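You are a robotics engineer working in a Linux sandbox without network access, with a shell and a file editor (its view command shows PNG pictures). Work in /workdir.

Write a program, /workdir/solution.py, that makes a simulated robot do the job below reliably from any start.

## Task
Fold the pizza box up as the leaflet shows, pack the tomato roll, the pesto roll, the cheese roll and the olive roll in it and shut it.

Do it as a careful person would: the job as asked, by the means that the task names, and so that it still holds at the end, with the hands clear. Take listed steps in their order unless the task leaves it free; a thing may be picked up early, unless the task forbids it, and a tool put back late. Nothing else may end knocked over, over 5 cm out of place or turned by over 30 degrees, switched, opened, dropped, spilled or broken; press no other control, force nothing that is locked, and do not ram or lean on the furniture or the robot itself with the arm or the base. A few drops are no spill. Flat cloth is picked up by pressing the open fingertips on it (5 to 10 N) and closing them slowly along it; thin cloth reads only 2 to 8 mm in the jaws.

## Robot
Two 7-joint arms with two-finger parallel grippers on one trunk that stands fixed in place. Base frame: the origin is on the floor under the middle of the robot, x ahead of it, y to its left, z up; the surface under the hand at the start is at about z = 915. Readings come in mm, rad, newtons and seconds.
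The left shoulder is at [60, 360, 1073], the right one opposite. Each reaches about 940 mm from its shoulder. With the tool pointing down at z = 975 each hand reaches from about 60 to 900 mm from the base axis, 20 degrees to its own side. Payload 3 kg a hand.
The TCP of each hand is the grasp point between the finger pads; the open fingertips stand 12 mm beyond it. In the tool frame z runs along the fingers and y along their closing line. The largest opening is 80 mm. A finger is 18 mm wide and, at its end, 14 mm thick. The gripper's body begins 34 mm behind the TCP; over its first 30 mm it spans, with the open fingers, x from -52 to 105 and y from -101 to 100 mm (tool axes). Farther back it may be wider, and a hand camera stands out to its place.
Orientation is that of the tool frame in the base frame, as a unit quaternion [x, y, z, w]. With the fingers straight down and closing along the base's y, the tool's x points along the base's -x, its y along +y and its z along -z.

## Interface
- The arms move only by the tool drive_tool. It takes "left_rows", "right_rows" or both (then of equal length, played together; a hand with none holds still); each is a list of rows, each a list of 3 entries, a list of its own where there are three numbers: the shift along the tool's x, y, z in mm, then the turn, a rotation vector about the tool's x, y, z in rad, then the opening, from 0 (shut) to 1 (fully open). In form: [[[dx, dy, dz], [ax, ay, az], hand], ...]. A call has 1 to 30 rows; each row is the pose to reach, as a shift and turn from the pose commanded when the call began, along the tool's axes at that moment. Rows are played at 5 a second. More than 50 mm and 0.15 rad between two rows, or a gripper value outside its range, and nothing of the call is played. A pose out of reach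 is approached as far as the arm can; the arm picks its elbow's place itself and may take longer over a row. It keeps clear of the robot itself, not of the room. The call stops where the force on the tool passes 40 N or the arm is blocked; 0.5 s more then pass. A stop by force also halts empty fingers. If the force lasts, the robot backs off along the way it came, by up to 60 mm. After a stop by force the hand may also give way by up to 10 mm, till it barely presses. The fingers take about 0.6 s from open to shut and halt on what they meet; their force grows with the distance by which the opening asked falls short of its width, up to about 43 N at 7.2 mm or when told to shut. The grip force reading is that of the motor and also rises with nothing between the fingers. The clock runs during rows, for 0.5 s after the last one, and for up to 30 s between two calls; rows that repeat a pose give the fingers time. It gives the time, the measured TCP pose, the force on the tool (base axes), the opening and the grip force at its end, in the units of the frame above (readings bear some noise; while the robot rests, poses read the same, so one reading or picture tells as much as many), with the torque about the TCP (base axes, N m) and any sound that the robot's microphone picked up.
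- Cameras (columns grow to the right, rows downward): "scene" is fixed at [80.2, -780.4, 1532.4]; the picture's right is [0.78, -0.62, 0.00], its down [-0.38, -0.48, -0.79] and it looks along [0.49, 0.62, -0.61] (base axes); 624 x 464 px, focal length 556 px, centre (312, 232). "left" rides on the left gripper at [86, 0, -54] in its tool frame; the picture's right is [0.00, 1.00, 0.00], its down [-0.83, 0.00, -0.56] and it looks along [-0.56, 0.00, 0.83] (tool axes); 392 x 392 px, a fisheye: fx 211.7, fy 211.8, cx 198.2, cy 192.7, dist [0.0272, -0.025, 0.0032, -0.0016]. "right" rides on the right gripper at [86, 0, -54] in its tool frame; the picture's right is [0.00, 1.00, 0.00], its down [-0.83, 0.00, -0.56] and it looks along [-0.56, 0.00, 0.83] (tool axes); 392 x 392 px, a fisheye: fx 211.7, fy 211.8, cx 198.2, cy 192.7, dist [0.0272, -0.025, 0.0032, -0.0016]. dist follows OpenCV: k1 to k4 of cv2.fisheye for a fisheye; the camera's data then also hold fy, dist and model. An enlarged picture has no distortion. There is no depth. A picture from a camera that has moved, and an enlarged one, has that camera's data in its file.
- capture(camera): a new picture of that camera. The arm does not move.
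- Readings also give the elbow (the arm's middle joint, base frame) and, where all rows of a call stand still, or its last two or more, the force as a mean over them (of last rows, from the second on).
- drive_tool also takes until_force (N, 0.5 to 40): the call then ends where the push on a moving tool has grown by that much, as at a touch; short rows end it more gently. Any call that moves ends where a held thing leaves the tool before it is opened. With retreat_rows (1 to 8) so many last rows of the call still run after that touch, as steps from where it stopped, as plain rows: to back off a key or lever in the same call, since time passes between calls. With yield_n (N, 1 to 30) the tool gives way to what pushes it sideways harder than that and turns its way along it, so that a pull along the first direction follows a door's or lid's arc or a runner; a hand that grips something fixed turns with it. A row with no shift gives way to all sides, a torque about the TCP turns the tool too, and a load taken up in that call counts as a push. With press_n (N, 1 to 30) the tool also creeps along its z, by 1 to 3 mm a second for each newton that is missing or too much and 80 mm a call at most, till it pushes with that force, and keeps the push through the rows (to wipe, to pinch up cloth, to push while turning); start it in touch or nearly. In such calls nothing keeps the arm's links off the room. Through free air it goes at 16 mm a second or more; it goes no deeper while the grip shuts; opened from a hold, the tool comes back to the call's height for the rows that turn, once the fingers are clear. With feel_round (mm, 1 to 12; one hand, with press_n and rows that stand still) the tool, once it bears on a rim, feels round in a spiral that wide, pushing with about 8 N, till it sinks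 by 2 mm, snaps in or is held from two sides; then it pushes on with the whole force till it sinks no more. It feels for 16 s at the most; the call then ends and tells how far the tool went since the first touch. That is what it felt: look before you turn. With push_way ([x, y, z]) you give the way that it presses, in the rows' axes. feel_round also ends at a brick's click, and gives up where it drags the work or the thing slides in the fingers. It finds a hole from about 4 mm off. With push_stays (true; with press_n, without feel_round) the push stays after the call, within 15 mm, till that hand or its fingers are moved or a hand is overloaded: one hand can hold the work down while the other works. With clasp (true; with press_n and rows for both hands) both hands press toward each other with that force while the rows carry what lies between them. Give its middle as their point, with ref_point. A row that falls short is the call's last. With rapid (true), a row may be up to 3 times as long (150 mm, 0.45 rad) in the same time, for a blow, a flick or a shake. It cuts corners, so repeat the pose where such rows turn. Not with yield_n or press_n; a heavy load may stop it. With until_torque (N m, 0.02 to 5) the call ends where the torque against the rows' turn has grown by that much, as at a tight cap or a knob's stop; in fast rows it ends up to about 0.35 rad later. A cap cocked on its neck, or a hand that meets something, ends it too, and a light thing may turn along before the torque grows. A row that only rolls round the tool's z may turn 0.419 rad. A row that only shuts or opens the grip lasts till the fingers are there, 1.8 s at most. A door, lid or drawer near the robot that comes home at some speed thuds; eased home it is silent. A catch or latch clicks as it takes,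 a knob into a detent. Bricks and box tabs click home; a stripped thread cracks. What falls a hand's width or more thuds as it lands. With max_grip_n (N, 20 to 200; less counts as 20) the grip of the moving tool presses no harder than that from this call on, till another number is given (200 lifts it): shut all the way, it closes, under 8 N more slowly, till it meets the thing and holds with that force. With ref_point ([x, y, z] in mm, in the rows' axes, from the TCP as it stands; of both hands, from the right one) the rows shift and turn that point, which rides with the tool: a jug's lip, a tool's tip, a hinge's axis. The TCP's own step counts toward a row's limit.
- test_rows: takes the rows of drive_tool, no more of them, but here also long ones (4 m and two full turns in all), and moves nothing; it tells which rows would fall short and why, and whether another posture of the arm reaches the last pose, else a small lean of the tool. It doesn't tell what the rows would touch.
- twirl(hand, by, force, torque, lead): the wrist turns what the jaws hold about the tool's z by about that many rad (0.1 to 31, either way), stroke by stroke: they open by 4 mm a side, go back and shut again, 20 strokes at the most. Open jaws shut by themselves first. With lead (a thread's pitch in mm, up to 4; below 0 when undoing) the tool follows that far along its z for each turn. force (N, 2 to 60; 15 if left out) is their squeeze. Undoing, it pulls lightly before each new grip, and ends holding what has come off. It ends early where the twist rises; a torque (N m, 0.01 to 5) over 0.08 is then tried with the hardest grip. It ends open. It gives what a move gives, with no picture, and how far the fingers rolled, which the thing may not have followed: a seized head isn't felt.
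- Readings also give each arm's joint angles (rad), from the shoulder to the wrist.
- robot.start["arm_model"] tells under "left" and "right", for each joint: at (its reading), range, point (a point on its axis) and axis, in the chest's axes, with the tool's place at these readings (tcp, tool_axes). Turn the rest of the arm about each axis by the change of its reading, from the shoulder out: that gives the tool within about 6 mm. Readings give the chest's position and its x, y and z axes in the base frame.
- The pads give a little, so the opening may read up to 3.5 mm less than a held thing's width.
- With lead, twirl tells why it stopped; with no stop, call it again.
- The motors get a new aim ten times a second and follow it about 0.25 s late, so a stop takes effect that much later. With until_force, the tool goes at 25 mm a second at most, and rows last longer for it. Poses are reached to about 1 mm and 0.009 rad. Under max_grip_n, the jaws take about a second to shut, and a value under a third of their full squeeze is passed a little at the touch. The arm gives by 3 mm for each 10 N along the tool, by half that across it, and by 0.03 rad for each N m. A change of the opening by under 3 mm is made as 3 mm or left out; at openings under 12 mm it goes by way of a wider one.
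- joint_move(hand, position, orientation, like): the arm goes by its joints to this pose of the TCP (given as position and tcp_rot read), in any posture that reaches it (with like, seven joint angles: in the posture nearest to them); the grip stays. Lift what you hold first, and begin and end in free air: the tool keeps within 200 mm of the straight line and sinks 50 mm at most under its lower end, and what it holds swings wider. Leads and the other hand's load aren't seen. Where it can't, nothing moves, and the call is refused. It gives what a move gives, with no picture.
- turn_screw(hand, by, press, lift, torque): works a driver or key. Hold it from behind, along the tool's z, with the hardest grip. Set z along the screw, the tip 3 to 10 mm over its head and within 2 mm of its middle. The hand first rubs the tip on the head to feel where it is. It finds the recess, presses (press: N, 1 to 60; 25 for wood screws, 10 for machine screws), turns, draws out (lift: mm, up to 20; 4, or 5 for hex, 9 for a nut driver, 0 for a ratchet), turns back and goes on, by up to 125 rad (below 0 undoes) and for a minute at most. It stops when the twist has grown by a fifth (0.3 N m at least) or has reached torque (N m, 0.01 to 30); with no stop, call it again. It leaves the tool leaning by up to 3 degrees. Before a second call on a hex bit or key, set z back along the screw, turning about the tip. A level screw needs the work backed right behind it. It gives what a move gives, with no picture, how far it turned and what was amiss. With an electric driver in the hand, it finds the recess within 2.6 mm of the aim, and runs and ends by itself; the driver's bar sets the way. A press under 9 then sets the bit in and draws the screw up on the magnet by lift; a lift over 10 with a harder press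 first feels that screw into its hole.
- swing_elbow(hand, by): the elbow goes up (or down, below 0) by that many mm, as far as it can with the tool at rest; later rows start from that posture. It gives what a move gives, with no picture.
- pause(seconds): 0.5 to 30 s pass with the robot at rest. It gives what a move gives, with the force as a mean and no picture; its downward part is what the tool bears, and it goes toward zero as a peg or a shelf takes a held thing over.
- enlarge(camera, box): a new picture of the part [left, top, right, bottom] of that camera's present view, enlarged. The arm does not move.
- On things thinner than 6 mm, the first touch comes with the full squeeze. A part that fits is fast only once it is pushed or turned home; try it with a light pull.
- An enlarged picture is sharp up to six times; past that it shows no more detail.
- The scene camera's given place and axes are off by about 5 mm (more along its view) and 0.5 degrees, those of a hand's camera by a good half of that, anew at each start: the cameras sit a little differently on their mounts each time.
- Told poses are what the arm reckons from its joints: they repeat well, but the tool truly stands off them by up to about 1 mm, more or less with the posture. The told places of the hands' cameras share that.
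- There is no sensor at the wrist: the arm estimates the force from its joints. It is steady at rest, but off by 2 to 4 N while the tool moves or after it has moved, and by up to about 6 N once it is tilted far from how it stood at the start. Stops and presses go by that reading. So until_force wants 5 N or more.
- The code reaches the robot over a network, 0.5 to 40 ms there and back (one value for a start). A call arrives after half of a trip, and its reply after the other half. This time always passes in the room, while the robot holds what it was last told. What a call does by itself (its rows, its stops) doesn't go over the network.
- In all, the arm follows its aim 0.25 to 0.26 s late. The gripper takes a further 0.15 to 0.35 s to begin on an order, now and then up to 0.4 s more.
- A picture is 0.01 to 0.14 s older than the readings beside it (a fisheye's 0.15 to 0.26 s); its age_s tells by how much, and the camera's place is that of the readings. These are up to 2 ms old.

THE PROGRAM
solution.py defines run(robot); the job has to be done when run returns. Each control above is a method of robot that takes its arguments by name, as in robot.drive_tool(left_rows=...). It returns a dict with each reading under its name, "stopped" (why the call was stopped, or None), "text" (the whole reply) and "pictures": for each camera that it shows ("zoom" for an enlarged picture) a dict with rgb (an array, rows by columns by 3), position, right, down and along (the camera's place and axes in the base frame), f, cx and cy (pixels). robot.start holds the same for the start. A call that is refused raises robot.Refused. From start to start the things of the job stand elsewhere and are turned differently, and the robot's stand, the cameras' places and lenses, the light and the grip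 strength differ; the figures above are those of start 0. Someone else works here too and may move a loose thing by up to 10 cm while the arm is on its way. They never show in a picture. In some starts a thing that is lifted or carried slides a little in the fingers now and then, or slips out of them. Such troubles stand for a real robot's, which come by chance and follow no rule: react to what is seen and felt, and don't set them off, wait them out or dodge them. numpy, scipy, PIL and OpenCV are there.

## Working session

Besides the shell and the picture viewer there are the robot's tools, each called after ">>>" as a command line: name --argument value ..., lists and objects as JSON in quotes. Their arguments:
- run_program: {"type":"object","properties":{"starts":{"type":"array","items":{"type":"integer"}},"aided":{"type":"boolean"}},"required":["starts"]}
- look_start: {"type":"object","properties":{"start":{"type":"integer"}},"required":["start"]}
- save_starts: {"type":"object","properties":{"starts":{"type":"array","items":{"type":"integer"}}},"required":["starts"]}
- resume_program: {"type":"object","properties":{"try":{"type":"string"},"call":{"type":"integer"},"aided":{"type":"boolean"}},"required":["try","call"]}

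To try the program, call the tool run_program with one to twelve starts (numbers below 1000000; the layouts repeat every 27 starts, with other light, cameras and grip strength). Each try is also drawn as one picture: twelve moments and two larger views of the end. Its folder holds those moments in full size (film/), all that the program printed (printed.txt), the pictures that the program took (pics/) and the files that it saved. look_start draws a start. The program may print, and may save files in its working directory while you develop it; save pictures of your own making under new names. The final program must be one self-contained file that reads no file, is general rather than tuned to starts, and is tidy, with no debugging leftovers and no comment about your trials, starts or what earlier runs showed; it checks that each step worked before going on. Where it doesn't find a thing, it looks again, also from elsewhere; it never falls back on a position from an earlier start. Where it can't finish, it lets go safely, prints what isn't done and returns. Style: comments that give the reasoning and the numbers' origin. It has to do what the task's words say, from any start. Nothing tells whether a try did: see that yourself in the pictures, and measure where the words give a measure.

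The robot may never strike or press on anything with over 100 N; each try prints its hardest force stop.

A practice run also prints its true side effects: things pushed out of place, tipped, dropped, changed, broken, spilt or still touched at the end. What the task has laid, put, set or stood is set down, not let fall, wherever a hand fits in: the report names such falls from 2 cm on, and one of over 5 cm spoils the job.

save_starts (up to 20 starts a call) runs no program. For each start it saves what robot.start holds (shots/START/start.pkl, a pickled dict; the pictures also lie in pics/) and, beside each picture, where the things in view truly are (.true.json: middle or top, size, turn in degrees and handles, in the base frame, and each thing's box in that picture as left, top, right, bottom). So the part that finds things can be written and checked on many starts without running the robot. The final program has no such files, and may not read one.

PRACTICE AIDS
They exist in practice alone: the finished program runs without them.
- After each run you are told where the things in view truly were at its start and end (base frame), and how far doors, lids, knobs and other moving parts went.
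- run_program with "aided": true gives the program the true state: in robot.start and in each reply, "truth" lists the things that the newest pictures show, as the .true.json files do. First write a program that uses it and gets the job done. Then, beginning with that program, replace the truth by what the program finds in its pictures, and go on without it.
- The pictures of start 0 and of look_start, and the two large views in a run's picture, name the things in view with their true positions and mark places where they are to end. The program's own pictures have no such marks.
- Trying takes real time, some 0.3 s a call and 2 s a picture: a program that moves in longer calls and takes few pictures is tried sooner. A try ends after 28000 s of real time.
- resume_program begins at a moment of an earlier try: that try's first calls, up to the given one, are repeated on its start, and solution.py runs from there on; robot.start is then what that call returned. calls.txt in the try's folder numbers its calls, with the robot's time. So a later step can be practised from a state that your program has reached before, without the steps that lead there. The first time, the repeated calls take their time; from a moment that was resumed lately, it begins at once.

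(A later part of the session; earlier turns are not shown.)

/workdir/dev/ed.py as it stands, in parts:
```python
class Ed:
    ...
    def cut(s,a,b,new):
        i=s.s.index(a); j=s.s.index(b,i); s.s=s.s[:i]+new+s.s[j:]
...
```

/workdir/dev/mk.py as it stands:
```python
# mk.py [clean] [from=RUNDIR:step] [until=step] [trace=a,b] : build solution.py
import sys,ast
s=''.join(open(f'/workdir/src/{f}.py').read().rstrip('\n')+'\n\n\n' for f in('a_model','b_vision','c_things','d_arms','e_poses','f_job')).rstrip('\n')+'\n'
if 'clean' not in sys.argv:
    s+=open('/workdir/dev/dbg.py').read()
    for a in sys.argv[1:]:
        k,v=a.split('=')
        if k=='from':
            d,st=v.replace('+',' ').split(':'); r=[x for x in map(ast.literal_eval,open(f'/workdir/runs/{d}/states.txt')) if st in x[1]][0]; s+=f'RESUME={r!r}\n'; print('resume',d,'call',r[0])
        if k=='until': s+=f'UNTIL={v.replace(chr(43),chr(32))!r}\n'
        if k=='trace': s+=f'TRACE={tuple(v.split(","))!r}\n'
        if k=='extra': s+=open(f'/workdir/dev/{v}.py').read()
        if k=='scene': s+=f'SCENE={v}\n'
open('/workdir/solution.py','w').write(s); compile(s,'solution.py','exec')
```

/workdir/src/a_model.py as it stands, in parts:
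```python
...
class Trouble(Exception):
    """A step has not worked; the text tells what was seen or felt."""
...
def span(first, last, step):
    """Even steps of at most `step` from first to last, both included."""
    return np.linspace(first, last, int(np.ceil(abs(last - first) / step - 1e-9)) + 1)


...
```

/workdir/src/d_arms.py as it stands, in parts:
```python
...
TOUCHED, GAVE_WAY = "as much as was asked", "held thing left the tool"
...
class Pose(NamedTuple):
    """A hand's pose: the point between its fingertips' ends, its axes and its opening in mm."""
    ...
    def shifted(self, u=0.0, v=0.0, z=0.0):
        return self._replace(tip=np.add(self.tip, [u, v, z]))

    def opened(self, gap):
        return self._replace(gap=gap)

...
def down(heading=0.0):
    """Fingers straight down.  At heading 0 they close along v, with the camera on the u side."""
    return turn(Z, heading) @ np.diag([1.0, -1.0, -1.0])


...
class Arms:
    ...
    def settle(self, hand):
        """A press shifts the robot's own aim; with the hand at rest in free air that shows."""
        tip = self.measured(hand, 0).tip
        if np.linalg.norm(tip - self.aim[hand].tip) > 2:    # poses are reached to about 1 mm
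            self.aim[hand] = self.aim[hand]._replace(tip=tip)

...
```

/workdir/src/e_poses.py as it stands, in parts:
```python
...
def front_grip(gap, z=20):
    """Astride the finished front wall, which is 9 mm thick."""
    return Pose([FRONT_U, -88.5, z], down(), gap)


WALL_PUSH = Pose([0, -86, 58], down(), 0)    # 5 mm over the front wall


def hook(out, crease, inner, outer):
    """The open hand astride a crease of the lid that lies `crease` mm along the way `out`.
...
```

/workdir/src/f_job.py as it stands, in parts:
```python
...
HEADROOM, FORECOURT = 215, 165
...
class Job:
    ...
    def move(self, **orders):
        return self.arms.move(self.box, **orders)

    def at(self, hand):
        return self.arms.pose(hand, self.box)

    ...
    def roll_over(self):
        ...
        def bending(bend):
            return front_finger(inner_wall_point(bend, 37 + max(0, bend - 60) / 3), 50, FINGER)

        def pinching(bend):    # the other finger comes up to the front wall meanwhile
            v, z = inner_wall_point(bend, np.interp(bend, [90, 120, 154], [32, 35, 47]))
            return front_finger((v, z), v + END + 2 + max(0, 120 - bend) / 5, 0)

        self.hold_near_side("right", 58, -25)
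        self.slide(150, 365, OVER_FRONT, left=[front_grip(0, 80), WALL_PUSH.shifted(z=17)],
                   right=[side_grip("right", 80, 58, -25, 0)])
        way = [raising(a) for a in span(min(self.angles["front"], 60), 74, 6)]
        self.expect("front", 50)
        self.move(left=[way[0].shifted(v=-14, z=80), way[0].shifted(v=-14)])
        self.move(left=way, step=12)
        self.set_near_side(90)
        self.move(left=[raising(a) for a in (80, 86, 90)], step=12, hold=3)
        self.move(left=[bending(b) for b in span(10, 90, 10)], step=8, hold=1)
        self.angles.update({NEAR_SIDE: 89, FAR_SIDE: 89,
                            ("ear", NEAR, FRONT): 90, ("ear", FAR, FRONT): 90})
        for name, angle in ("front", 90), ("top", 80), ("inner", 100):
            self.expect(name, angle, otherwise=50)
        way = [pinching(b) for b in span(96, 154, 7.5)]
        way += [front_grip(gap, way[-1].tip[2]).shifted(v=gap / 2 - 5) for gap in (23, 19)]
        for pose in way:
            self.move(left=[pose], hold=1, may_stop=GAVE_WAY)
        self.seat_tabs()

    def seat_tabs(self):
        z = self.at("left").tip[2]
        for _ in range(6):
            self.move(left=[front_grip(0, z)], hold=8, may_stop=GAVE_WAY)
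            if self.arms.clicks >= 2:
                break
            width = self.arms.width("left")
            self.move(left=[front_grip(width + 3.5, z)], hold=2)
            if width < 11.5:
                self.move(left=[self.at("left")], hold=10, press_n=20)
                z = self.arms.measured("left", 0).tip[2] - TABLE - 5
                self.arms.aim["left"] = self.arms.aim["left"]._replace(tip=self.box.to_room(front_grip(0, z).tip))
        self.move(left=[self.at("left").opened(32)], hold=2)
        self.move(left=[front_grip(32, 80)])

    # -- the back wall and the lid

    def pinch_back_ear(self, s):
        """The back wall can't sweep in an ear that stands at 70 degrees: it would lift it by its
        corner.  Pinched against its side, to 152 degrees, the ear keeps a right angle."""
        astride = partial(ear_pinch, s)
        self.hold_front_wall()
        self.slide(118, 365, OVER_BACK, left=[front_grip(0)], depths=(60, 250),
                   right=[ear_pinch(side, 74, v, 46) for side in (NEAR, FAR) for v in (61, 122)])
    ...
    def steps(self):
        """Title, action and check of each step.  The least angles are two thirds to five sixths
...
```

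```bash
cd /workdir; cat src/b_vision.py; cat dev/l.sh dev/ro.sh; ls runs | tail -20; bash dev/l.sh 058_start1 m 200 | tail -40
```

```text
# -------------------------------------------------------------------------------- vision
# Hue is (log G/R, log B/G), counted from that of the gripper's white body, which is in every
# hand picture.  It hardly changes with the light: card reads (-0.3, -0.52) and the wooden counter
# (-0.5, -1.05).  Only in deep shade, where card is lit by other card, its hue is deeper.

CARD_HUE, SHADE_HUE, HUE_SPREAD = (-0.30, -0.52), (-0.10, -0.18), (0.14, 0.16)
MOUNT_ERROR = np.array([3, 3, 5, 0.3, 0.3, 0.3])    # mm and degrees, from the task


class Camera(NamedTuple):
    white: np.ndarray    # the colour that it gives the gripper's body in the start's free light
    mount: np.ndarray    # shift and turn by which it sits off its told place, in its own axes

    @classmethod
    def of(cls, picture):
        return cls(np.median(picture["rgb"][365:385, 170:230].reshape(-1, 3), axis=0), np.zeros(6))


class View:
    """A picture of a hand camera."""

    def __init__(self, picture, camera):
        self.lens, (self.white, self.mount) = picture, camera
        self.rgb = picture["rgb"].astype(np.float32)
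        self.told_axes = np.column_stack([picture[k] for k in ("right", "down", "along")])

    def place(self, mount=None):
        mount = self.mount if mount is None else mount
        return (self.lens["position"] + self.told_axes @ mount[:3],
                self.told_axes @ turn(mount[3:], 1))

    def project(self, points, mount=None):
        position, axes = self.place(mount)
        seen = (points - position) @ axes
        off_axis = np.minimum(np.arctan2(np.hypot(seen[..., 0], seen[..., 1]), seen[..., 2]), 1.6)
        radius = off_axis * np.polyval([*self.lens["dist"][::-1], 1], off_axis ** 2)
        return (unit(seen[..., :2]) * radius[..., None] * [self.lens["f"], self.lens["fy"]]
                + [self.lens["cx"], self.lens["cy"]])

    def shows(self, pixels):
        """Whether pixels are inside the lens's circle and above the fingers."""
        x, y = pixels[..., 0], pixels[..., 1]
        inside = np.hypot(x - self.lens["cx"], y - self.lens["cy"]) < 212
        return inside & (x > 6) & (x < 385) & (y > 6) & (y < 243)

    def colour(self, pixels):
        grid = pixels.reshape(len(pixels), -1, 2).astype(np.float32)
        return cv2.remap(self.rgb, grid, None, cv2.INTER_LINEAR).reshape(*pixels.shape[:-1], 3)

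    def hue(self, rgb):
        return np.diff(np.log(rgb + 2) - np.log(self.white + 2), axis=-1)

    def cardness(self, rgb):
        shade = np.interp(rgb[..., :1] / self.white[0], [0.2, 0.35], [1, 0])
        off = (self.hue(rgb) - CARD_HUE - shade * SHADE_HUE) / HUE_SPREAD
        return np.exp(-0.5 * (off ** 2).sum(-1))

    def from_above(self, frame, us, vs, z):
        """The level plane at height z, resampled on a grid: colours, and where it is seen."""
        grid = np.stack([*np.meshgrid(us, vs, indexing="ij"), np.full((len(us), len(vs)), z)], -1)
        pixels = self.project(frame.to_room(grid))
        return self.colour(pixels), self.shows(pixels)


def shadow_of(pixels, shape):
    """Mask of what the box covers, from its rim points' pixels."""
    mask = np.zeros(shape, np.uint8)
    ends = np.cumsum([len(rim[0]) for rim in RIMS.values()])[:-1]
    for outline in np.split(np.round(pixels * 8).astype(np.int32), ends):
        cv2.fillPoly(mask, [outline], 1, shift=3)
    return mask


class Contour:
    """The box's outer contour as a view should show it, matched to the edges it does show."""

    def __init__(self, view, frame, angles, search):
        points, along, normal = rim_points(angles)
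        pixels = view.project(frame.to_room(points))
        tangent = unit(view.project(frame.to_room(points + along)) - pixels)
        out = tangent[:, ::-1] * [1, -1]
        mask = shadow_of(pixels, view.rgb.shape[:2])

        def covered(where):
            x, y = np.clip(np.round(where).astype(int), 0, len(mask) - 1).T
            return mask[y, x].astype(int)

        outward = covered(pixels - 3 * out) - covered(pixels + 3 * out)
        self.index = np.flatnonzero((outward != 0) & view.shows(pixels))
        self.view, self.out = view, (out * outward[:, None])[self.index]
        # Of the card's two faces, the one that stands farther out makes the contour.
        bulge = (view.project(frame.to_room(points + normal)) - pixels)[self.index]
        self.face = MID * np.sign((bulge * self.out).sum(1))[:, None]
        self.edge = self.pixels(frame, points, normal)
        self.clear = np.zeros(len(self.index), bool)
        if len(self.index):
            self.match(tangent[self.index], search)

    def pixels(self, frame, points, normal, mount=None):
        on_face = points[self.index] + self.face * normal[self.index]
        return self.view.project(frame.to_room(on_face), mount)

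    def match(self, tangent, search):
        """Across the contour, take the steepest change that has card inside and none outside."""
        steps = np.arange(-search - 3, search + 3.1, 0.5)
        lines = self.edge[:, None] + steps[:, None] * self.out[:, None]
        rgb = np.mean([self.view.colour(lines + k * tangent[:, None]) for k in span(-2, 2, 1)], 0)
        card = self.view.cardness((rgb[:, :-2] + rgb[:, 1:-1] + rgb[:, 2:]) / 3)
        contrast = np.clip(card[:, :-10] - card[:, 10:], 0, 1)
        slope = np.linalg.norm(np.sqrt(rgb[:, 7:-5]) - np.sqrt(rgb[:, 5:-7]), axis=-1)
        score = contrast * slope
        best = np.clip(score.argmax(1), 1, score.shape[1] - 2)
        rows = np.arange(len(best))[:, None]
        near = best[:, None] + [-1, 0, 1]
        weight = score[rows, near] ** 2 + 1e-9
        self.edge = self.edge + self.out * ((steps[6:-6][near] * weight).sum(1)
                                            / weight.sum(1))[:, None]
        self.clear = contrast[rows[:, 0], best] > 0.3

    def misses(self, frame, points, normal, mount=None):
        """Pixels by which the model stands off the clear edges."""
        off = self.pixels(frame, points, normal, mount) - self.edge
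        return (off * self.out).sum(1)[self.clear]


class Fit(NamedTuple):
    frame: Frame
    angles: dict
    mount: np.ndarray
    share: float    # how much of the expected contour was found in its place
    doubt: float    # mm by which the base's corners might be off, for a pixel of noise


def fit_box(views, frame, angles, free=(), calibrate=False, searches=(12, 6, 3, 3)):
    """Fit the box's place to its contour in some views of one camera; with it the angles of
    the `free` creases, and the camera's mount if the views allow to `calibrate`.  Edges are
    sought so many pixels either side of the contour, round by round."""
    def unpack(p):
        bent = {**angles, **dict(zip(free, p[3:]))}
        return Frame(*p[:3]), bent, p[-6:] if calibrate else views[0].mount

    def misses(p, contours):
        place, bent, mount = unpack(p)
        points, _, normal = rim_points(bent)
        return np.concatenate([c.misses(place, points, normal, mount) for c in contours])

    def cost(p, contours):
        return np.r_[misses(p, contours), (p - start) / leeway]

    # The leeway only keeps what the views don't show from drifting.
    start = np.r_[frame, [angles.get(name, 0) for name in free], np.zeros(6 * calibrate)]
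    leeway = np.r_[20, 20, 10, np.full(len(free), 4), MOUNT_ERROR[:6 * calibrate]]
    p = start
    for search in searches:
        place, bent, mount = unpack(p)
        contours = [Contour(View(v.lens, (v.white, mount)), place, bent, search) for v in views]
        result = least_squares(cost, p, args=(contours,), loss="cauchy", f_scale=search / 4,
                               bounds=(start - 5 * leeway, start + 5 * leeway),
                               x_scale=leeway, max_nfev=8)
        p = result.x
    found = np.sum(np.abs(misses(p, contours)) < 1.5)
    spread = np.diag(np.linalg.inv(result.jac.T @ result.jac + np.diag(leeway ** -2.0)))
    doubt = np.sqrt(spread[:3] @ [1, 1, np.radians(END) ** 2])
    return Fit(*unpack(p), found / max(1, sum(len(c.index) for c in contours)), doubt)


def match_box(view, frame, angles, unsure):
    """The best fit from a guess.  A wide search for edges makes up for a poor guess, but can be
    led off by shadows, so a narrow one is tried too.  The `unsure` creases are tried as expected,
    at the angles that `unsure` gives for a failed fold, and as gauged.  Till the camera is
    calibrated, its mount is fitted as well."""
    def best(frame, *shapes):
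        return max((fit_box([view], frame, shape, unsure, not view.mount.any(), searches)
                    for shape in shapes for searches in ((4, 3, 3), (12, 6, 3, 3))),
                   key=lambda fit: fit.share)

    if not unsure:
        return best(frame, angles)
    fit = best(frame, angles, {**angles, **unsure})
    gauged = dict(fit.angles)
    for name in [*unsure] * min(2, len(unsure)):    # one panel may hide another
        gauged[name] = gauge_crease(view, fit.frame, gauged, name)
    return max(fit, best(fit.frame, gauged), key=lambda fit: fit.share)


def search_box(view, frame, angles, reach, yaws):
    """Coarse place of the box within `reach` of a guess: where its shape, laid on the counter
    as this view would see it, has card just inside its border and none just outside."""
    cell, half = 4.0, 400
    grid = np.arange(-half - reach, half + reach + 1, cell)
    rgb, seen = view.from_above(frame, grid, grid, 2 * MID)
    card = cv2.medianBlur(view.cardness(rgb).astype(np.float32), 3)
    evidence = ((card - 0.4) * seen).astype(np.float32)
    eye = frame.from_room(view.place()[0])
    best = (-np.inf, frame)
    for yaw in yaws:
        points = rim_points(angles)[0] @ turn(Z, yaw).T
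        flat = eye + (points - eye) * ((eye[2] - 2 * MID) / np.maximum(eye[2] - points[:, 2:], 20))
        size = int(2 * half / cell) + 1
        mask = shadow_of((flat[:, 1::-1] + half) / cell, (size, size)).astype(np.float32)
        score = cv2.matchTemplate(evidence, mask - cv2.blur(mask, (11, 11)), cv2.TM_CCORR)
        _, peak, _, (column, row) = cv2.minMaxLoc(score)
        if peak > best[0]:
            best = (peak, frame.moved(row * cell - reach, column * cell - reach, yaw))
    return best[1]


def gauge_crease(view, frame, angles, name):
    """The angle of one crease at which the box's shape covers the most card and the least else.
    Of angles that do about equally well, as when the panel stands in front of other card, it is
    the one nearest to that expected."""
    pixels = np.stack(np.meshgrid(*map(np.arange, view.rgb.shape[1::-1])), -1)
    card = view.cardness(cv2.blur(view.rgb, (3, 3)))
    evidence = np.minimum(card / 0.35 - 1, 1) * view.shows(pixels)
    candidates = span(0, 117, 3)
    shapes = [view.project(frame.to_room(rim_points({**angles, name: a})[0])) for a in candidates]
    scores = np.array([(evidence * shadow_of(shape, evidence.shape)).sum() for shape in shapes])
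    return min(candidates[scores > scores.max() - 40], key=lambda a: abs(a - angles[name]))


def gauge_ear(view, frame, angles, name):
    """An ear is seen edge on, and in front of other card.  What shows its angle is the line along
    which the flutes in its cut upper edge come and go, every 6 mm."""
    _, s, t = name
    grey = np.log(view.rgb[..., 1] + 10)
    edge = np.array([[s * 132.5, t * v, MID] for v in span(94, 121, 1)])

    def ripple(angle):
        axes, shift = folded({**angles, name: angle})[name]
        pixels = view.project(frame.to_room(edge @ axes.T + shift))
        line = cv2.remap(grey, pixels[None].astype(np.float32), None, cv2.INTER_LINEAR)[0]
        return np.median(np.abs(line[6:] + line[:-6] - 2 * line[3:-3]))

    return max(span(-8, 104, 2), key=ripple)
#!/bin/bash
# l.sh RUNDIR [m] : log without moves (m: with moves)
if [ "$2" = m ]; then cat runs/$1/log.txt; else grep -vE '^    m' runs/$1/log.txt; fi | sed -E "s/\.( |\])/\1/g; s/  +/ /g; s/\[ /[/g; s/ \]/]/g; s/true-est/Δ/; s/ tilt 0//" | cut -c1-${3:-200}
#!/bin/bash
# compact view of a traced log
bash dev/l.sh $1 m 400 | sed -E 's/STOP stopped in row [0-9]+ \((left|right) hand\): the (held|force)[^[]*/STOP-\2 /; s/ ?[FN]be=[-0-9]+//g; s/ ?(back|lid|flap|[FN]wing)=[-0-9]+//g; s/:[0-9]+ t[0-9]+//' | awk '/^ >/{printf "%s",$0;next}{printf "\n%s",$0}' | tail -n +${2:-1} | cut -c1-190
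045_start7
046_start0
047_start0
048_start0
049_start0
050_start0
051_start0
052_start1
052_start6
052_start7
052_start8
053_start0
054_start1
054_start6
054_start7
054_start8
055_start7
056_start7
057_start1
058_start1
 > front=82 inner=7 Fbe=68 Ffe=87 Nbe=68 Nfe=89 Nside=89 top=8
 m146 roll_over:1214 t264 L [28.8 -80.6 56.7] e [-1.2 -1.1 0.8] F [-1.5 -5.2 2.9] w 50.4 g 0.0 
 > front=91 inner=12 Fbe=68 Ffe=110 Fside=85 Nbe=68 Nfe=90 Nside=89 top=73
 m148 roll_over:1222 t265 L [29.3 -76.3 54.2] e [-0.7 -0.3 1.9] F [-0.4 -3.6 2.7] w 44.2 g 0.1 
 > back=-1 front=91 inner=12 Fbe=68 Ffe=109 Fside=87 Nbe=68 Nfe=90 Nside=89 top=76
 m150 roll_over:1222 t266 L [29.7 -74.9 50.5] e [-0.3 0.1 2.8] F [1.4 -2.3 4.7] w 44.2 g 0.1 
 > back=-1 front=91 inner=12 Fbe=68 Ffe=106 Fside=88 Nbe=68 Nfe=90 Nside=89 top=82
 m152 roll_over:1222 t268 L [29.4 -73.2 44.7] e [-0.6 1.1 1.7] F [1.2 -0.6 5] w 41.1 g 0.1 
 > back=-1 front=90 inner=12 Fbe=68 Ffe=102 Fside=91 Nbe=68 Nfe=90 Nside=89 top=89
 m154 roll_over:1222 t269 L [29.1 -73.1 41.2] e [-0.9 0.9 2.9] F [0.8 -0.4 5.2] w 41.1 g 0.0 
 > back=-1 front=90 inner=14 Fbe=68 Ffe=99 Fside=92 Nbe=68 Nfe=90 Nside=90 top=93
 m156 roll_over:1222 t270 L [29.3 -73.1 38.9] e [-0.7 0.8 6] F [-2 -1 9.7] w 39.5 g 4.6 
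 > back=-1 front=90 inner=18 Fbe=68 Ffe=98 Fside=92 Nbe=68 Nfe=90 Nside=90 top=92
 m158 roll_over:1222 t270 L [30 -73.7 29.5] e [-0 0.6 2.5] F [0.1 -0.3 3.3] w 38.2 g 0.9 
 > back=-1 front=90 inner=30 Fbe=68 Ffe=91 Fside=90 Nbe=68 Nfe=90 Nside=90 top=96
 m160 roll_over:1222 t273 L [29.8 -73.8 23.7] e [-0.2 1.2 2.7] F [-0.4 -1.1 -0.3] w 36.9 g 4.2 STOP stopped in row 2 (left hand): the held thing left the tool; the commanded pose is now the measured o
 > back=-1 front=90 inner=36 Fbe=68 Ffe=90 Fside=90 Nbe=68 Nfe=90 Nside=90 top=97
 m162 roll_over:1222 t274 L [30.4 -76 18.3] e [0.4 0.4 3.1] F [-0.8 0 2.5] w 33.5 g 2.3 STOP stopped in row 2 (left hand): the held thing left the tool; the commanded pose is now the measured one 
 > back=-1 front=90 inner=44 Fbe=68 Ffe=90 Fside=90 Nbe=68 Nfe=90 Nside=90 top=97
 m164 roll_over:1222 t275 L [29.3 -77.9 11.3] e [-0.7 0.3 1.8] F [0.5 0.2 6] w 30.2 g 2.2 
 > back=-1 front=90 inner=54 Fbe=68 Ffe=90 Fside=90 Nbe=68 Nfe=90 Nside=90 top=98
 m166 roll_over:1222 t276 L [29.5 -81.5 10.1] e [-0.5 0.5 0.6] F [-0.3 0.7 3] w 25.0 g 10.9 
 > back=-1 front=89 inner=62 Fbe=68 Ffe=90 Fside=90 Nbe=68 Nfe=90 Nside=90 top=96
 m168 roll_over:1222 t277 L [29.3 -82.5 11] e [-0.7 1.5 1.5] F [-1.2 1.7 3.4] w 22.6 g 17.8 
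 > front=89 inner=70 Fbe=68 Ffe=90 Fside=89 Nbe=68 Nfe=90 Nside=89 top=91
 m170 seat_tabs:1228 t280 L [29.5 -88.8 11.7] e [-0.5 -0.3 2.2] F [-2.9 1.8 6.3] w 9.1 g 18.6 
 > back=-1 front=90 inner=109 Fbe=68 Ffe=90 Fside=88 Nbe=68 Nfe=90 Nside=89 top=72
 m172 seat_tabs:1232 t281 L [29.5 -89.1 11.8] e [-0.5 -0.6 2.3] F [-0.8 1.5 0] w 12.2 g 0.0 
 > front=90 inner=102 Fbe=68 Ffe=90 Fside=89 Nbe=68 Nfe=90 Nside=89 top=77
 M174 seat_tabs:1234 t284 L [28.9 -87.1 4.4] e [-1.1 1.4 -5.1] F [0.7 -2.1 19.3] w 12.2 g 0.0 ['heard: click, click']
 > back=-1 front=90 inner=90 Fbe=68 Ffe=90 Fside=89 Nbe=68 Nfe=90 Nside=89 top=89
 m176 seat_tabs:1228 t287 L [28.7 -88.2 4.4] e [-1.3 0.3 5] F [0.4 -2.3 19.4] w 9.1 g 21.1 
 > back=-1 front=90 inner=90 Fbe=68 Ffe=90 Fside=89 Nbe=68 Nfe=90 Nside=89 top=90
 m178 seat_tabs:1237 t289 L [28.8 -88.3 4.9] e [-1.2 0.2 5.5] F [-0.5 -0.3 1.5] w 32.2 g 0.0 
 > back=-1 front=89 inner=89 Fbe=68 Ffe=90 Fside=89 Nbe=68 Nfe=90 Nside=89 top=90
 m180 seat_tabs:1238 t290 L [29.5 -89.6 73.3] e [-0.5 -1.1 -6.7] F [-0.9 -1.1 0.5] w 32.2 g 0.0 
 > front=89 inner=89 Fbe=68 Ffe=90 Fside=89 Nbe=68 Nfe=90 Nside=89 top=90
 m182 look:866 t292 L [0.2 -143.9 157.6] e [-0.2 -0.1 -6.4] F [0.4 0.8 0.7] w 79.6 g 0.2 
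 #183 fit ok [678.1 -196.4 179.9] share 0.73 doubt 0.5 front:87/89.4 top:81/90.2 inner:99/89.0 Δ u 1.1 v -1.4 yaw 0.1 | front=89 inner=89 Fbe=68 Fside=89 Nbe=68 Nside=89 top=90
 end t 291.7 front=89 inner=89 Fbe=68 Fside=89 Nbe=68 Nside=89 top=90
```

```bash
cd /workdir
python3 - <<'EOF'
exec(open('/workdir/dev/ed.py').read())
with Ed('f_job') as e:
    e.cut('    def seat_tabs(self):','    # -- the back wall and the lid','''    def seat_tabs(self):
        """Pinched shut, the inner wall snaps over the ears, but its tabs may bear on the base.
        The palm on the wall's top presses them into their two slots, with a click for each."""
        grip = front_grip(0, self.at("left").tip[2])
        for _ in range(4):
            self.move(left=[grip], hold=8, may_stop=GAVE_WAY)
            width = self.arms.width("left")
            loose = grip.opened(max(12, width + 3.5))
            self.move(left=[loose], hold=2)
            if width < 11.5 and self.arms.clicks < 2:    # three layers of card are 9 mm
                self.move(left=[loose], hold=10, press_n=20)
            if self.arms.clicks >= 2:
                self.move(left=[front_grip(32)] * 3 + [front_grip(32, 80)], hold=2)
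                self.arms.settle("left")
                return
        raise Trouble("the front wall's tabs haven't clicked home")

''')
    e('''left=[front_grip(0, 80), WALL_PUSH.shifted(z=17)],''','''left=[front_grip(0, 80), front_grip(0, 4)],''')
    e('''("front", 90), ("top", 80), ("inner", 100):''','''("front", 90), ("top", 90), ("inner", 90):''')
    e('''        way = [pinching(b) for b in span(96, 154, 7.5)]
''','''        self.arms.clicks = 0
        way = [pinching(b) for b in span(96, 154, 7.5)]
''')
with Ed('e_poses') as e:
    e('''WALL_PUSH = Pose([0, -86, 58], down(), 0)    # 5 mm over the front wall


''','')
EOF
grep -n "WALL_PUSH" src/*; cat dev/ed.py; cat dev/dry2.py
```

```text
class Ed:
    def __init__(s,f): s.f='/workdir/src/'+f+'.py'; s.s=open(s.f).read()
    def __enter__(s): return s
    def __call__(s,a,b):
        assert s.s.count(a)==1,(a,s.s.count(a)); s.s=s.s.replace(a,b)
    def cut(s,a,b,new):
        i=s.s.index(a); j=s.s.index(b,i); s.s=s.s[:i]+new+s.s[j:]
    def __exit__(s,t,*a):
        if t is None: open(s.f,'w').write(s.s)
# dry2.py [all] START[,dy] ... : kinematic dry run of the real program (vision stubbed)
import sys,os,json,traceback; sys.path.insert(0,'/workdir/dev'); from fake import *
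XE={0:435,1:585,2:585,3:385,4:435,5:535,6:285,7:535,8:585,9:535,10:485,11:385,12:535,13:585}
src=''.join(open(f'/workdir/src/{f}.py').read().rstrip('\n')+'\n\n\n' for f in('a_model','b_vision','c_things','d_arms','e_poses','f_job'))
every='all' in sys.argv; LIM=float(os.environ.get('G',20))
for a in [a for a in sys.argv[1:] if a!='all']:
    n=int(a.split(',')[0]); dy=int(a.split(',')[1]) if ',' in a else 0; T={}
    for c in('scene','left','right'):
        for t in json.load(open(f'/workdir/shots/{n}/pics/000_{c}.true.json'))['things']: T[t['name']]=t
    b=T['pizza box']; B=(b['centre'][0],b['centre'][1]+dy,b['yaw']); rolls=np.array([T[k+' roll']['centre'][:2] for k in('tomato','pesto','cheese','olive')])+[0,dy]; xe=XE[n]
    G={}; exec(src,G); f=Fake(n,B,xe); J=G['Job']; Fr=G['Frame']; tinedge=rolls[:,1].min()-60; print('start',a,B,xe)
    def survey(s): s.box=Fr(*B); s.counter=Fr(xe,B[1],180); [s.locate('right',*v) for v in[(70,30,280,-10),(0,170,280,80),(90,130,280,0)]]
    J.survey=survey
    def fit(s,*a,**k): s.unsure={}; return True
    J.fit=fit; G['View']=lambda *a: None
    J.calibrate=lambda s,h,vs: [s.locate(h,*v) for v in vs]
    G['free_run']=lambda v,c,st,w: c.from_room([xe,tinedge if w<0 else tinedge-640,915])[1]
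    def bte(s):
        s.locate(*G['OVER_BLANK'])
        if abs(s.overhang()-10)>1: s.drag_blank(30,0); s.box=Fr(xe+76.5,B[1],180); s.locate(*G['OVER_BLANK'])
    J.bring_to_edge=bte
    def grasp(s,h,p,t): s.move(**{h:[p.opened(0)]},hold=3); s.arms.clicks+=2
    J.grasp=grasp; G['Arms'].squeeze=lambda s,h: 3; G['Arms'].reach=lambda s,*a,**k: True
    R=[np.r_[p,915] for p in rolls]
    G['find_rolls']=lambda v,fr,ar,reach: [G['Roll'](fr.from_room(p)[:2],np.array(h)) for p,h in zip(R,G['FILLINGS'].values()) if np.abs(fr.from_room(p)[:2]-ar).max()<reach]
    cr=J.carry_roll
    def carry(s,h,src_,tg):
        cr(s,h,src_,tg); i=np.argmin([np.linalg.norm(s.box.from_room(p)[:2]-src_.tip[:2]) for p in R]); R[i]=s.box.to_room(tg.tip*[1,1,0])
        st=[round(G['stretch'](h,s.box,p)) for p in(src_,tg)]
        if h=='right' or max(st)>700: print('   roll',i,h,tg.tip[:2],st)
    J.carry_roll=carry
    dt=f.drive_tool
    def dt2(**k):
        r=dt(**k); g,err,lim,low=f.res; st=[x for x in traceback.extract_stack() if x.name not in('move','look','locate','dt2','rest','stands')][-1]
        ss={h:G['stretch'](h,Fr(0,0,0),job.arms.pose(h,Fr(0,0,0))) for h in('left','right')}
        if every or g[0]<LIM or max(err.values())>1 or min(low.values())<5 or min(ss.values())<222: print('  ',cur[:22],st.name,f.rep,f'stretch {min(ss.values()):.0f}' if min(ss.values())<222 else '',where(f,job.box) if os.environ.get('W') else '')
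        return r
    f.drive_tool=dt2; sl=J.slide; moves=[]
    def sl2(s,*a,**k):
        b=s.box; sl(s,*a,**k)
        if b is not s.box: moves.append(f'{cur.split()[-2][:4]}{cur.split()[-1][:4]}:{s.box.x-xe:.0f},{s.box.y:.0f}')
    J.slide=sl2; job=J(f)
    for cur,act,chk in job.steps():
        act(); job.level=None
        assert not chk or chk(),cur
    print('   t',round(f.t),*moves)
```

```bash
cd /workdir; python3 - <<'EOF'
s=open('dev/dry2.py').read()
s=s.replace("J.grasp=grasp;","J.grasp=grasp; J.seat_tabs=lambda s: s.move(left=[G['front_grip'](0,4),G['front_grip'](32,80)]); G['Arms'].width=lambda s,h: min(80,s.aim[h].gap if hasattr(s,'aim') else 80);")
open('dev/dry2.py','w').write(s)
EOF
time python3 dev/dry2.py 0 1 6 7 8 3 2>&1 | cut -c1-220 | tail -60
```

```text
start 0 (628.0, -220.0, 174.0) 435
   square the far back ea pinch_back_ear gap 15 L6R5 r: lim 0.84 j4 low 56  
   square the far back ea pinch_back_ear gap 13 L6R5 r: lim 0.85 j4 low 56  
   square the far back ea pinch_back_ear gap 15 L6R5 r: lim 0.85 j4 low 56  
   t 568 nearside:90,-218 backwall:90,-156
start 1 (725.0, -241.0, -167.0) 585
   square the far back ea pinch_back_ear gap 17 L6R5 r: lim 1.07 j4 low 56  
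   square the far back ea pinch_back_ear gap 15 L6R5 r: lim 1.05 j4 low 56  
   square the far back ea pinch_back_ear gap 17 L6R5 r: lim 1.07 j4 low 56  
   t 574 farside:76,-213 nearside:90,-213 backwall:60,-98 nearwing:90,-98 boxdown:60,-83
start 6 (534.0, -223.0, 176.0) 285
   square the far back ea pinch_back_ear gap 16 L6R5 r: lim 0.60 j4 low 56  
   square the far back ea pinch_back_ear gap 14 L6R5 r: lim 0.62 j4 low 56  
   square the far back ea pinch_back_ear gap 16 L6R5 r: lim 0.61 j4 low 56  
   t 585 farside:76,-205 nearside:240,-205 wallover:210,-205 backear:170,-205 backwall:110,-90 nearwing:240,-90 theflap:90,-90
start 7 (715.0, -87.0, 150.0) 535
   fold in the near back  fold_ear gap 11 L7R8 r: lim 0.44 j4 low 65  
   t 569 nearside:90,-95 backwall:80,-41 nearwing:90,-41
start 8 (728.0, -338.0, -165.0) 585
   square the far back ea pinch_back_ear gap 15 L6R5 r: lim 1.07 j4 low 56  
   square the far back ea pinch_back_ear gap 13 L6R5 r: lim 1.06 j4 low 56  
   square the far back ea pinch_back_ear gap 15 L6R5 r: lim 1.08 j4 low 56  
   roll 0 right [-33.  33.] [676, 542]
   roll 1 left [ 33. -33.] [666, 703]
   roll 2 right [33. 33.] [605, 477]
   roll 3 right [-33. -33.] [656, 555]
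   t 577 nearside:70,-312 wallover:70,-256 backear:90,-247 backwall:60,-250 nearwing:90,-243 boxdown:60,-235
start 3 (621.0, -218.0, -170.0) 385
   square the far back ea pinch_back_ear gap 15 L6R5 r: lim 0.67 j4 low 56  
   square the far back ea pinch_back_ear gap 13 L6R5 r: lim 0.68 j4 low 56  
   square the far back ea pinch_back_ear gap 15 L6R5 r: lim 0.67 j4 low 56  
   t 579 nearside:140,-216 wallover:110,-215 backear:90,-215 backwall:90,-139 nearwing:140,-139 theflap:90,-139
real	0m36.786s
user	0m36.370s
sys	0m0.162s
```

```bash
cd /workdir; cp -r src bak/src_059; python3 dev/mk.py
```

```text
(no output)
```

>>> run_program --starts '[1,6,7,8]' --aided true

```text
start 1: the program ran to its end; ended at 654 s after 366 calls; force stops 0; side effects: none; picture: runs/059_start1/film.png
truly, at the start (base frame, mm): pizza box middle [725.0, -241.0, 916.0], turned -167.0 degrees; tomato roll middle [766.0, 122.0, 929.0], turned -95.0 degrees; pizza box inside top [725.0, -242.0, 918.0], turned -167.0 degrees; pesto roll middle [774.0, 206.0, 929.0], turned -25.0 degrees; cheese roll middle [682.0, 130.0, 929.0], turned 45.0 degrees; olive roll middle [690.0, 213.0, 929.0], turned 115.0 degrees; pizza box right front ear middle [591.0, -152.0, 916.0], turned to -0.0 degrees (shut 90.0, open 0.0); pizza box right side middle [617.0, -266.0, 916.0], turned to 0.0 degrees (shut 90.0, open 0.0); small baking tin middle [728.0, 168.0, 920.0], turned -95.0 degrees; pizza box front wall middle [699.0, -128.0, 916.0], turned to -0.0 degrees (shut 90.0, open 0.0); pizza box wall top middle [692.0, -101.0, 916.0], turned to -0.0 degrees (shut 90.0, open 0.0); pizza box inner wall middle [686.0, -75.0, 916.0], turned to 0.0 degrees (shut 90.0, open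 0.0); pizza box right back ear middle [644.0, -378.0, 916.0], turned to 0.0 degrees (shut 90.0, open 0.0); toaster browning dial middle [877.0, 110.0, 953.0], turned to 100.0 degrees (shut 0.0, open 250.0); pizza box left front ear middle [806.0, -101.0, 916.0], turned to -0.0 degrees (shut 90.0, open 0.0); pizza box back wall middle [751.0, -353.0, 916.0], turned to -0.0 degrees (shut 90.0, open 0.0)
truly, at the end (base frame, mm): pizza box middle [647.0, -82.0, 916.0], turned 179.0 degrees; tomato roll middle [681.0, -118.0, 928.0], turned -51.0 degrees; pizza box inside top [647.0, -84.0, 918.0], turned 179.0 degrees; pesto roll middle [617.0, -119.0, 928.0], turned -71.0 degrees; cheese roll middle [682.0, 130.0, 929.0], turned 45.0 degrees; olive roll middle [690.0, 213.0, 929.0], turned 115.0 degrees; pizza box lid flap middle [642.0, -357.0, 1060.0], turned to 56.4 degrees (shut 90.0, open 0.0); cracker box flap middle [758.0, -661.0, 1125.0], turned to 0.4 degrees (shut 0.0, open 190.0); pizza box right lid wing middle [562.0, -276.0, 1009.0], turned to 90.0 degrees (shut 90.0, open 0.0); pizza box lid middle [644.0, -285.0, 992.0], turned to -0.6 degrees (shut 90.0, open 0.0); pizza box left lid wing middle [726.0, -279.0, 1009.0], turned to 89.9 degrees (shut 90.0, open 0.0); cracker box middle [758.0, -666.0, 1020.0], turned -180.0 degrees; small baking tin middle [728.0, 168.0, 920.0], turned -95.0 degrees; pizza box back wall middle [645.0, -193.0, 930.0], turned to 34.4 degrees (shut 90.0, open 0.0); pizza box right back ear middle [586.0, -170.0, 941.0], turned to 87.4 degrees (shut 90.0, open 0.0); kettle switch middle [914.0, 527.0, 953.0], turned to 0.0 degrees (shut 0.0, open 14.0)
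truly, parts that move: pizza box right front ear turns from 90 (shut) to 0 (open) degrees: -0 at the start, -0 to 126.8 on the way, 89.6 at the end; pizza box right side turns from 90 (shut) to 0 (open) degrees: 0 at the start, -0.3 to 97.8 on the way, 89 at the end; pizza box front wall turns from 90 (shut) to 0 (open) degrees: -0 at the start, -0 to 90.6 on the way, 89.4 at the end; pizza box wall top turns from 90 (shut) to 0 (open) degrees: -0 at the start, -0 to 98.1 on the way, 87.3 at the end; pizza box inner wall turns from 90 (shut) to 0 (open) degrees: 0 at the start, 0 to 108.7 on the way, 91.9 at the end; pizza box right back ear turns from 90 (shut) to 0 (open) degrees: 0 at the start, 0 to 150.6 on the way, 87.4 at the end; toaster browning dial turns from 0 (shut) to 250 (open) degrees: 100 at the start, 100 to 100 on the way, 100 at the end; pizza box left front ear turns from 90 (shut) to 0 (open) degrees: -0 at the start, -1.2 to 129.8 on the way, 89.6 at the end
pack the cheese roll: the fingers have no room beside the roll
pack the cheese roll: the fingers have no room beside the roll
pack the cheese roll: the fingers have no room beside the roll
pack the cheese roll: the fingers have no room beside the roll
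Gave up, as it has failed 4 times.  Not done: pack the cheese roll; pack the olive roll; shut the lid

start 6: the program ran to its end; ended at 712 s after 364 calls; force stops 1, the hardest at 40 N; side effects: none; picture: runs/059_start6/film.png
truly, at the start (base frame, mm): pizza box middle [534.0, -223.0, 916.0], turned 176.0 degrees; tomato roll middle [368.0, 130.0, 929.0], turned -180.0 degrees; pizza box inside top [534.0, -224.0, 918.0], turned 176.0 degrees; pesto roll middle [452.0, 131.0, 929.0], turned -110.0 degrees; cheese roll middle [368.0, 214.0, 929.0], turned -40.0 degrees; olive roll middle [452.0, 215.0, 929.0], turned 30.0 degrees; toaster lever middle [686.0, 90.0, 1041.0], slid to -0.0 (shut 0.0, open 76.0); pizza box front wall middle [542.0, -107.0, 916.0], turned to -0.0 degrees (shut 90.0, open 0.0); pizza box left front ear middle [653.0, -114.0, 916.0], turned to -0.0 degrees (shut 90.0, open 0.0); pizza box wall top middle [544.0, -80.0, 916.0], turned to -0.0 degrees (shut 90.0, open 0.0); pizza box left side middle [644.0, -231.0, 916.0], turned to 0.0 degrees (shut 90.0, open 0.0); pizza box inner wall middle [547.0, -53.0, 916.0], turned to 0.0 degrees (shut 90.0, open 0.0); kitchen scale tare button middle [576.0, 227.0, 934.0], slid to -0.0 (shut 0.0, open 2.0); toaster cancel button middle [580.0, 120.0, 953.0], slid to -0.0 (shut 0.0, open 2.0); kitchen scale middle [660.0, 285.0, 924.0], turned -88.0 degrees; toaster middle [717.0, 90.0, 1010.0], turned -90.0 degrees
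truly, at the end (base frame, mm): pizza box middle [377.0, -211.0, 916.0], turned 179.0 degrees; olive roll middle [350.0, -174.0, 928.0], turned 71.0 degrees; pizza box wall top middle [378.0, -123.0, 965.0], turned to 84.6 degrees (shut 90.0, open 0.0); pizza box lid middle [377.0, -218.0, 964.0], turned to 93.2 degrees (shut 90.0, open 0.0); pizza box right lid wing middle [295.0, -214.0, 945.0], turned to 90.6 degrees (shut 90.0, open 0.0); pizza box front wall middle [378.0, -120.0, 941.0], turned to 89.4 degrees (shut 90.0, open 0.0); pizza box inner wall middle [378.0, -127.0, 941.0], turned to 94.5 degrees (shut 90.0, open 0.0); pizza box right side middle [290.0, -210.0, 941.0], turned to 89.3 degrees (shut 90.0, open 0.0); pizza box back wall middle [376.0, -304.0, 941.0], turned to 87.4 degrees (shut 90.0, open 0.0); pizza box left side middle [464.0, -213.0, 941.0], turned to 89.3 degrees (shut 90.0, open 0.0); toaster browning dial middle [577.0, 60.0, 953.0], turned to 100.0 degrees (shut 0.0, open 250.0); small baking tin middle [410.0, 172.0, 920.0], turned -180.0 degrees; toaster cancel button middle [580.0, 120.0, 953.0], slid to -0.0 (shut 0.0, open 2.0); toaster lever middle [686.0, 90.0, 1041.0], slid to -0.0 (shut 0.0, open 76.0); toaster middle [717.0, 90.0, 1010.0], turned -90.0 degrees; kitchen scale tare button middle [576.0, 227.0, 934.0], slid to -0.0 (shut 0.0, open 2.0)
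truly, parts that move: toaster lever slides from 0 (shut) to 76 (open) mm: -0 at the start, -0 to -0 on the way, -0 at the end; pizza box front wall turns from 90 (shut) to 0 (open) degrees: -0 at the start, -0 to 90.6 on the way, 89.4 at the end; pizza box left front ear turns from 90 (shut) to 0 (open) degrees: -0 at the start, -1.7 to 128 on the way, 89.6 at the end; pizza box wall top turns from 90 (shut) to 0 (open) degrees: -0 at the start, -0 to 98 on the way, 84.6 at the end; pizza box left side turns from 90 (shut) to 0 (open) degrees: 0 at the start, 0 to 135.7 on the way, 89.3 at the end; pizza box inner wall turns from 90 (shut) to 0 (open) degrees: 0 at the start, 0 to 108.1 on the way, 94.5 at the end; kitchen scale tare button slides from 0 (shut) to 2 (open) mm: -0 at the start, -0 to -0 on the way, -0 at the end; toaster cancel button slides from 0 (shut) to 2 (open) mm: -0 at the start, -0 to -0 on the way, -0 at the end
draw the blank to the counter's edge: stopped in row 15 (right hand): the force on the tool passed its limit at 40 N (the readings are from after the stop); the commanded
The box is folded, packed and shut.

start 7: the program ran to its end; ended at 725 s after 367 calls; force stops 0; side effects: none; picture: runs/059_start7/film.png
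truly, at the start (base frame, mm): pizza box middle [715.0, -87.0, 916.0], turned 150.0 degrees; tomato roll middle [666.0, 263.0, 929.0], turned 92.0 degrees; pizza box inside top [714.0, -88.0, 918.0], turned 150.0 degrees; pesto roll middle [670.0, 179.0, 929.0], turned 162.0 degrees; cheese roll middle [750.0, 267.0, 929.0], turned -128.0 degrees; olive roll middle [754.0, 183.0, 929.0], turned -58.0 degrees; pizza box right back ear middle [562.0, -132.0, 916.0], turned to 0.0 degrees (shut 90.0, open 0.0); pizza box right lid wing middle [514.0, -237.0, 916.0], turned to 0.0 degrees (shut 90.0, open 0.0); pizza box back wall middle [658.0, -187.0, 916.0], turned to -0.0 degrees (shut 90.0, open 0.0); pizza box right side middle [618.0, -32.0, 916.0], turned to 0.0 degrees (shut 90.0, open 0.0); pizza box lid middle [603.0, -284.0, 916.0], turned to 0.0 degrees (shut 90.0, open 0.0); pizza box lid flap middle [551.0, -376.0, 916.0], turned to 0.0 degrees (shut 90.0, open 0.0); pizza box left back ear middle [754.0, -241.0, 916.0], turned to 0.0 degrees (shut 90.0, open 0.0); pizza box left lid wing middle [689.0, -336.0, 916.0], turned to 0.0 degrees (shut 90.0, open 0.0); pizza box right front ear middle [676.0, 70.0, 916.0], turned to -0.0 degrees (shut 90.0, open 0.0); small baking tin middle [710.0, 223.0, 920.0], turned 92.0 degrees
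truly, at the end (base frame, mm): pizza box middle [624.0, -65.0, 916.0], turned -179.0 degrees; cheese roll middle [658.0, -32.0, 928.0], turned -174.0 degrees; olive roll middle [591.0, -29.0, 928.0], turned -14.0 degrees; pizza box wall top middle [622.0, 24.0, 965.0], turned to 85.8 degrees (shut 90.0, open 0.0); pizza box lid middle [624.0, -72.0, 963.0], turned to 93.4 degrees (shut 90.0, open 0.0); pizza box right lid wing middle [542.0, -71.0, 944.0], turned to 90.9 degrees (shut 90.0, open 0.0); pizza box front wall middle [622.0, 27.0, 941.0], turned to 89.4 degrees (shut 90.0, open 0.0); pizza box inner wall middle [622.0, 20.0, 941.0], turned to 93.3 degrees (shut 90.0, open 0.0); pizza box right side middle [537.0, -66.0, 941.0], turned to 89.3 degrees (shut 90.0, open 0.0); pizza box back wall middle [626.0, -157.0, 941.0], turned to 87.4 degrees (shut 90.0, open 0.0); pizza box left side middle [710.0, -63.0, 941.0], turned to 89.3 degrees (shut 90.0, open 0.0); small baking tin middle [710.0, 223.0, 920.0], turned 92.0 degrees; toaster browning dial middle [827.0, 210.0, 953.0], turned to 100.0 degrees (shut 0.0, open 250.0); toaster cancel button middle [830.0, 270.0, 953.0], slid to -0.0 (shut 0.0, open 2.0); toaster lever middle [936.0, 240.0, 1041.0], slid to -0.0 (shut 0.0, open 76.0); kitchen scale tare button middle [826.0, 377.0, 934.0], slid to -0.0 (shut 0.0, open 2.0)
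truly, parts that move: pizza box right back ear turns from 90 (shut) to 0 (open) degrees: 0 at the start, 0 to 152.2 on the way, 89.6 at the end; pizza box right lid wing turns from 90 (shut) to 0 (open) degrees: 0 at the start, 0 to 158.8 on the way, 90.9 at the end; pizza box back wall turns from 90 (shut) to 0 (open) degrees: -0 at the start, -5.9 to 90.5 on the way, 87.4 at the end; pizza box right side turns from 90 (shut) to 0 (open) degrees: 0 at the start, -0.1 to 97.6 on the way, 89.3 at the end; pizza box lid turns from 90 (shut) to 0 (open) degrees: 0 at the start, -3.4 to 93.4 on the way, 93.4 at the end; pizza box lid flap turns from 90 (shut) to 0 (open) degrees: 0 at the start, 0 to 107.2 on the way, 86.3 at the end; pizza box left back ear turns from 90 (shut) to 0 (open) degrees: 0 at the start, -1.4 to 151.5 on the way, 89.6 at the end; pizza box left lid wing turns from 90 (shut) to 0 (open) degrees: 0 at the start, 0 to 158.4 on the way, 90.8 at the end
fold in the flap: the look shows it undone
The box is folded, packed and shut.

start 8: the program ran to its end; ended at 808 s after 462 calls; force stops 0; side effects: pizza roll broken; picture: runs/059_start8/film.png
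truly, at the start (base frame, mm): pizza box middle [728.0, -338.0, 916.0], turned -165.0 degrees; tomato roll middle [745.0, -30.0, 929.0], turned -95.0 degrees; pizza box inside top [729.0, -340.0, 918.0], turned -165.0 degrees; pesto roll middle [752.0, 54.0, 929.0], turned -25.0 degrees; cheese roll middle [661.0, -23.0, 929.0], turned 45.0 degrees; olive roll middle [668.0, 61.0, 929.0], turned 115.0 degrees; pizza box right side middle [621.0, -367.0, 916.0], turned to 0.0 degrees (shut 90.0, open 0.0); pizza box right front ear middle [591.0, -253.0, 916.0], turned to -0.0 degrees (shut 90.0, open 0.0); small baking tin middle [706.0, 16.0, 920.0], turned -95.0 degrees; pizza box right back ear middle [652.0, -478.0, 916.0], turned to 0.0 degrees (shut 90.0, open 0.0); pizza box front wall middle [698.0, -226.0, 916.0], turned to -0.0 degrees (shut 90.0, open 0.0); pizza box wall top middle [691.0, -200.0, 916.0], turned to -0.0 degrees (shut 90.0, open 0.0); pizza box inner wall middle [684.0, -174.0, 916.0], turned to 0.0 degrees (shut 90.0, open 0.0); pizza box back wall middle [758.0, -450.0, 916.0], turned to -0.0 degrees (shut 90.0, open 0.0); toaster browning dial middle [877.0, 10.0, 953.0], turned to 100.0 degrees (shut 0.0, open 250.0); pizza box right lid wing middle [691.0, -586.0, 916.0], turned to 0.0 degrees (shut 90.0, open 0.0)
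truly, at the end (base frame, mm): pizza box middle [647.0, -221.0, 916.0], turned 180.0 degrees; tomato roll middle [684.0, -259.0, 927.0], turned -89.0 degrees; pizza box inside top [647.0, -223.0, 918.0], turned 180.0 degrees; pesto roll middle [753.0, 60.0, 929.0], turned -28.0 degrees; cheese roll middle [661.0, -23.0, 929.0], turned 45.0 degrees; olive roll middle [668.0, 61.0, 929.0], turned 115.0 degrees; pizza box lid flap middle [645.0, -496.0, 1060.0], turned to 56.3 degrees (shut 90.0, open 0.0); cracker box flap middle [758.0, -760.0, 1125.0], turned to -0.0 degrees (shut 0.0, open 190.0); pizza box right lid wing middle [564.0, -416.0, 1009.0], turned to 90.7 degrees (shut 90.0, open 0.0); cracker box middle [758.0, -764.0, 1020.0], turned -180.0 degrees; pizza box lid middle [646.0, -424.0, 992.0], turned to -0.6 degrees (shut 90.0, open 0.0); pizza box left lid wing middle [728.0, -417.0, 1009.0], turned to 90.6 degrees (shut 90.0, open 0.0); sugar box flap middle [723.0, -935.0, 1085.0], turned to -0.0 degrees (shut 0.0, open 190.0); small baking tin middle [707.0, 16.0, 920.0], turned -95.0 degrees; sugar box middle [723.0, -939.0, 1000.0], turned 172.0 degrees; pizza box back wall middle [646.0, -332.0, 930.0], turned to 34.4 degrees (shut 90.0, open 0.0)
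truly, parts that move: pizza box right side turns from 90 (shut) to 0 (open) degrees: 0 at the start, -0.6 to 97.1 on the way, 89 at the end; pizza box right front ear turns from 90 (shut) to 0 (open) degrees: -0 at the start, -0 to 122.2 on the way, 89.6 at the end; pizza box right back ear turns from 90 (shut) to 0 (open) degrees: 0 at the start, 0 to 150.2 on the way, 87.1 at the end; pizza box front wall turns from 90 (shut) to 0 (open) degrees: -0 at the start, -0 to 90.7 on the way, 89.4 at the end; pizza box wall top turns from 90 (shut) to 0 (open) degrees: -0 at the start, -0 to 98.1 on the way, 87.2 at the end; pizza box inner wall turns from 90 (shut) to 0 (open) degrees: 0 at the start, 0 to 107.2 on the way, 91.9 at the end; pizza box back wall turns from 90 (shut) to 0 (open) degrees: -0 at the start, -7.5 to 34.4 on the way, 34.4 at the end; toaster browning dial turns from 0 (shut) to 250 (open) degrees: 100 at the start, 100 to 100 on the way, 100 at the end
pack the tomato roll: the fingers have come up empty
pack the tomato roll: stopped in row 6 (right hand): the force on the tool changed by as much as was asked; the commanded pose now lies on the row's line, as far along as
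pack the tomato roll: the fingers have come up empty
pack the pesto roll: the fingers have come up empty
pack the pesto roll: the fingers have come up empty
pack the pesto roll: the fingers have come up empty
pack the pesto roll: the fingers have come up empty
Gave up, as it has failed 4 times.  Not done: pack the pesto roll; pack the cheese roll; pack the olive roll; shut the lid
```

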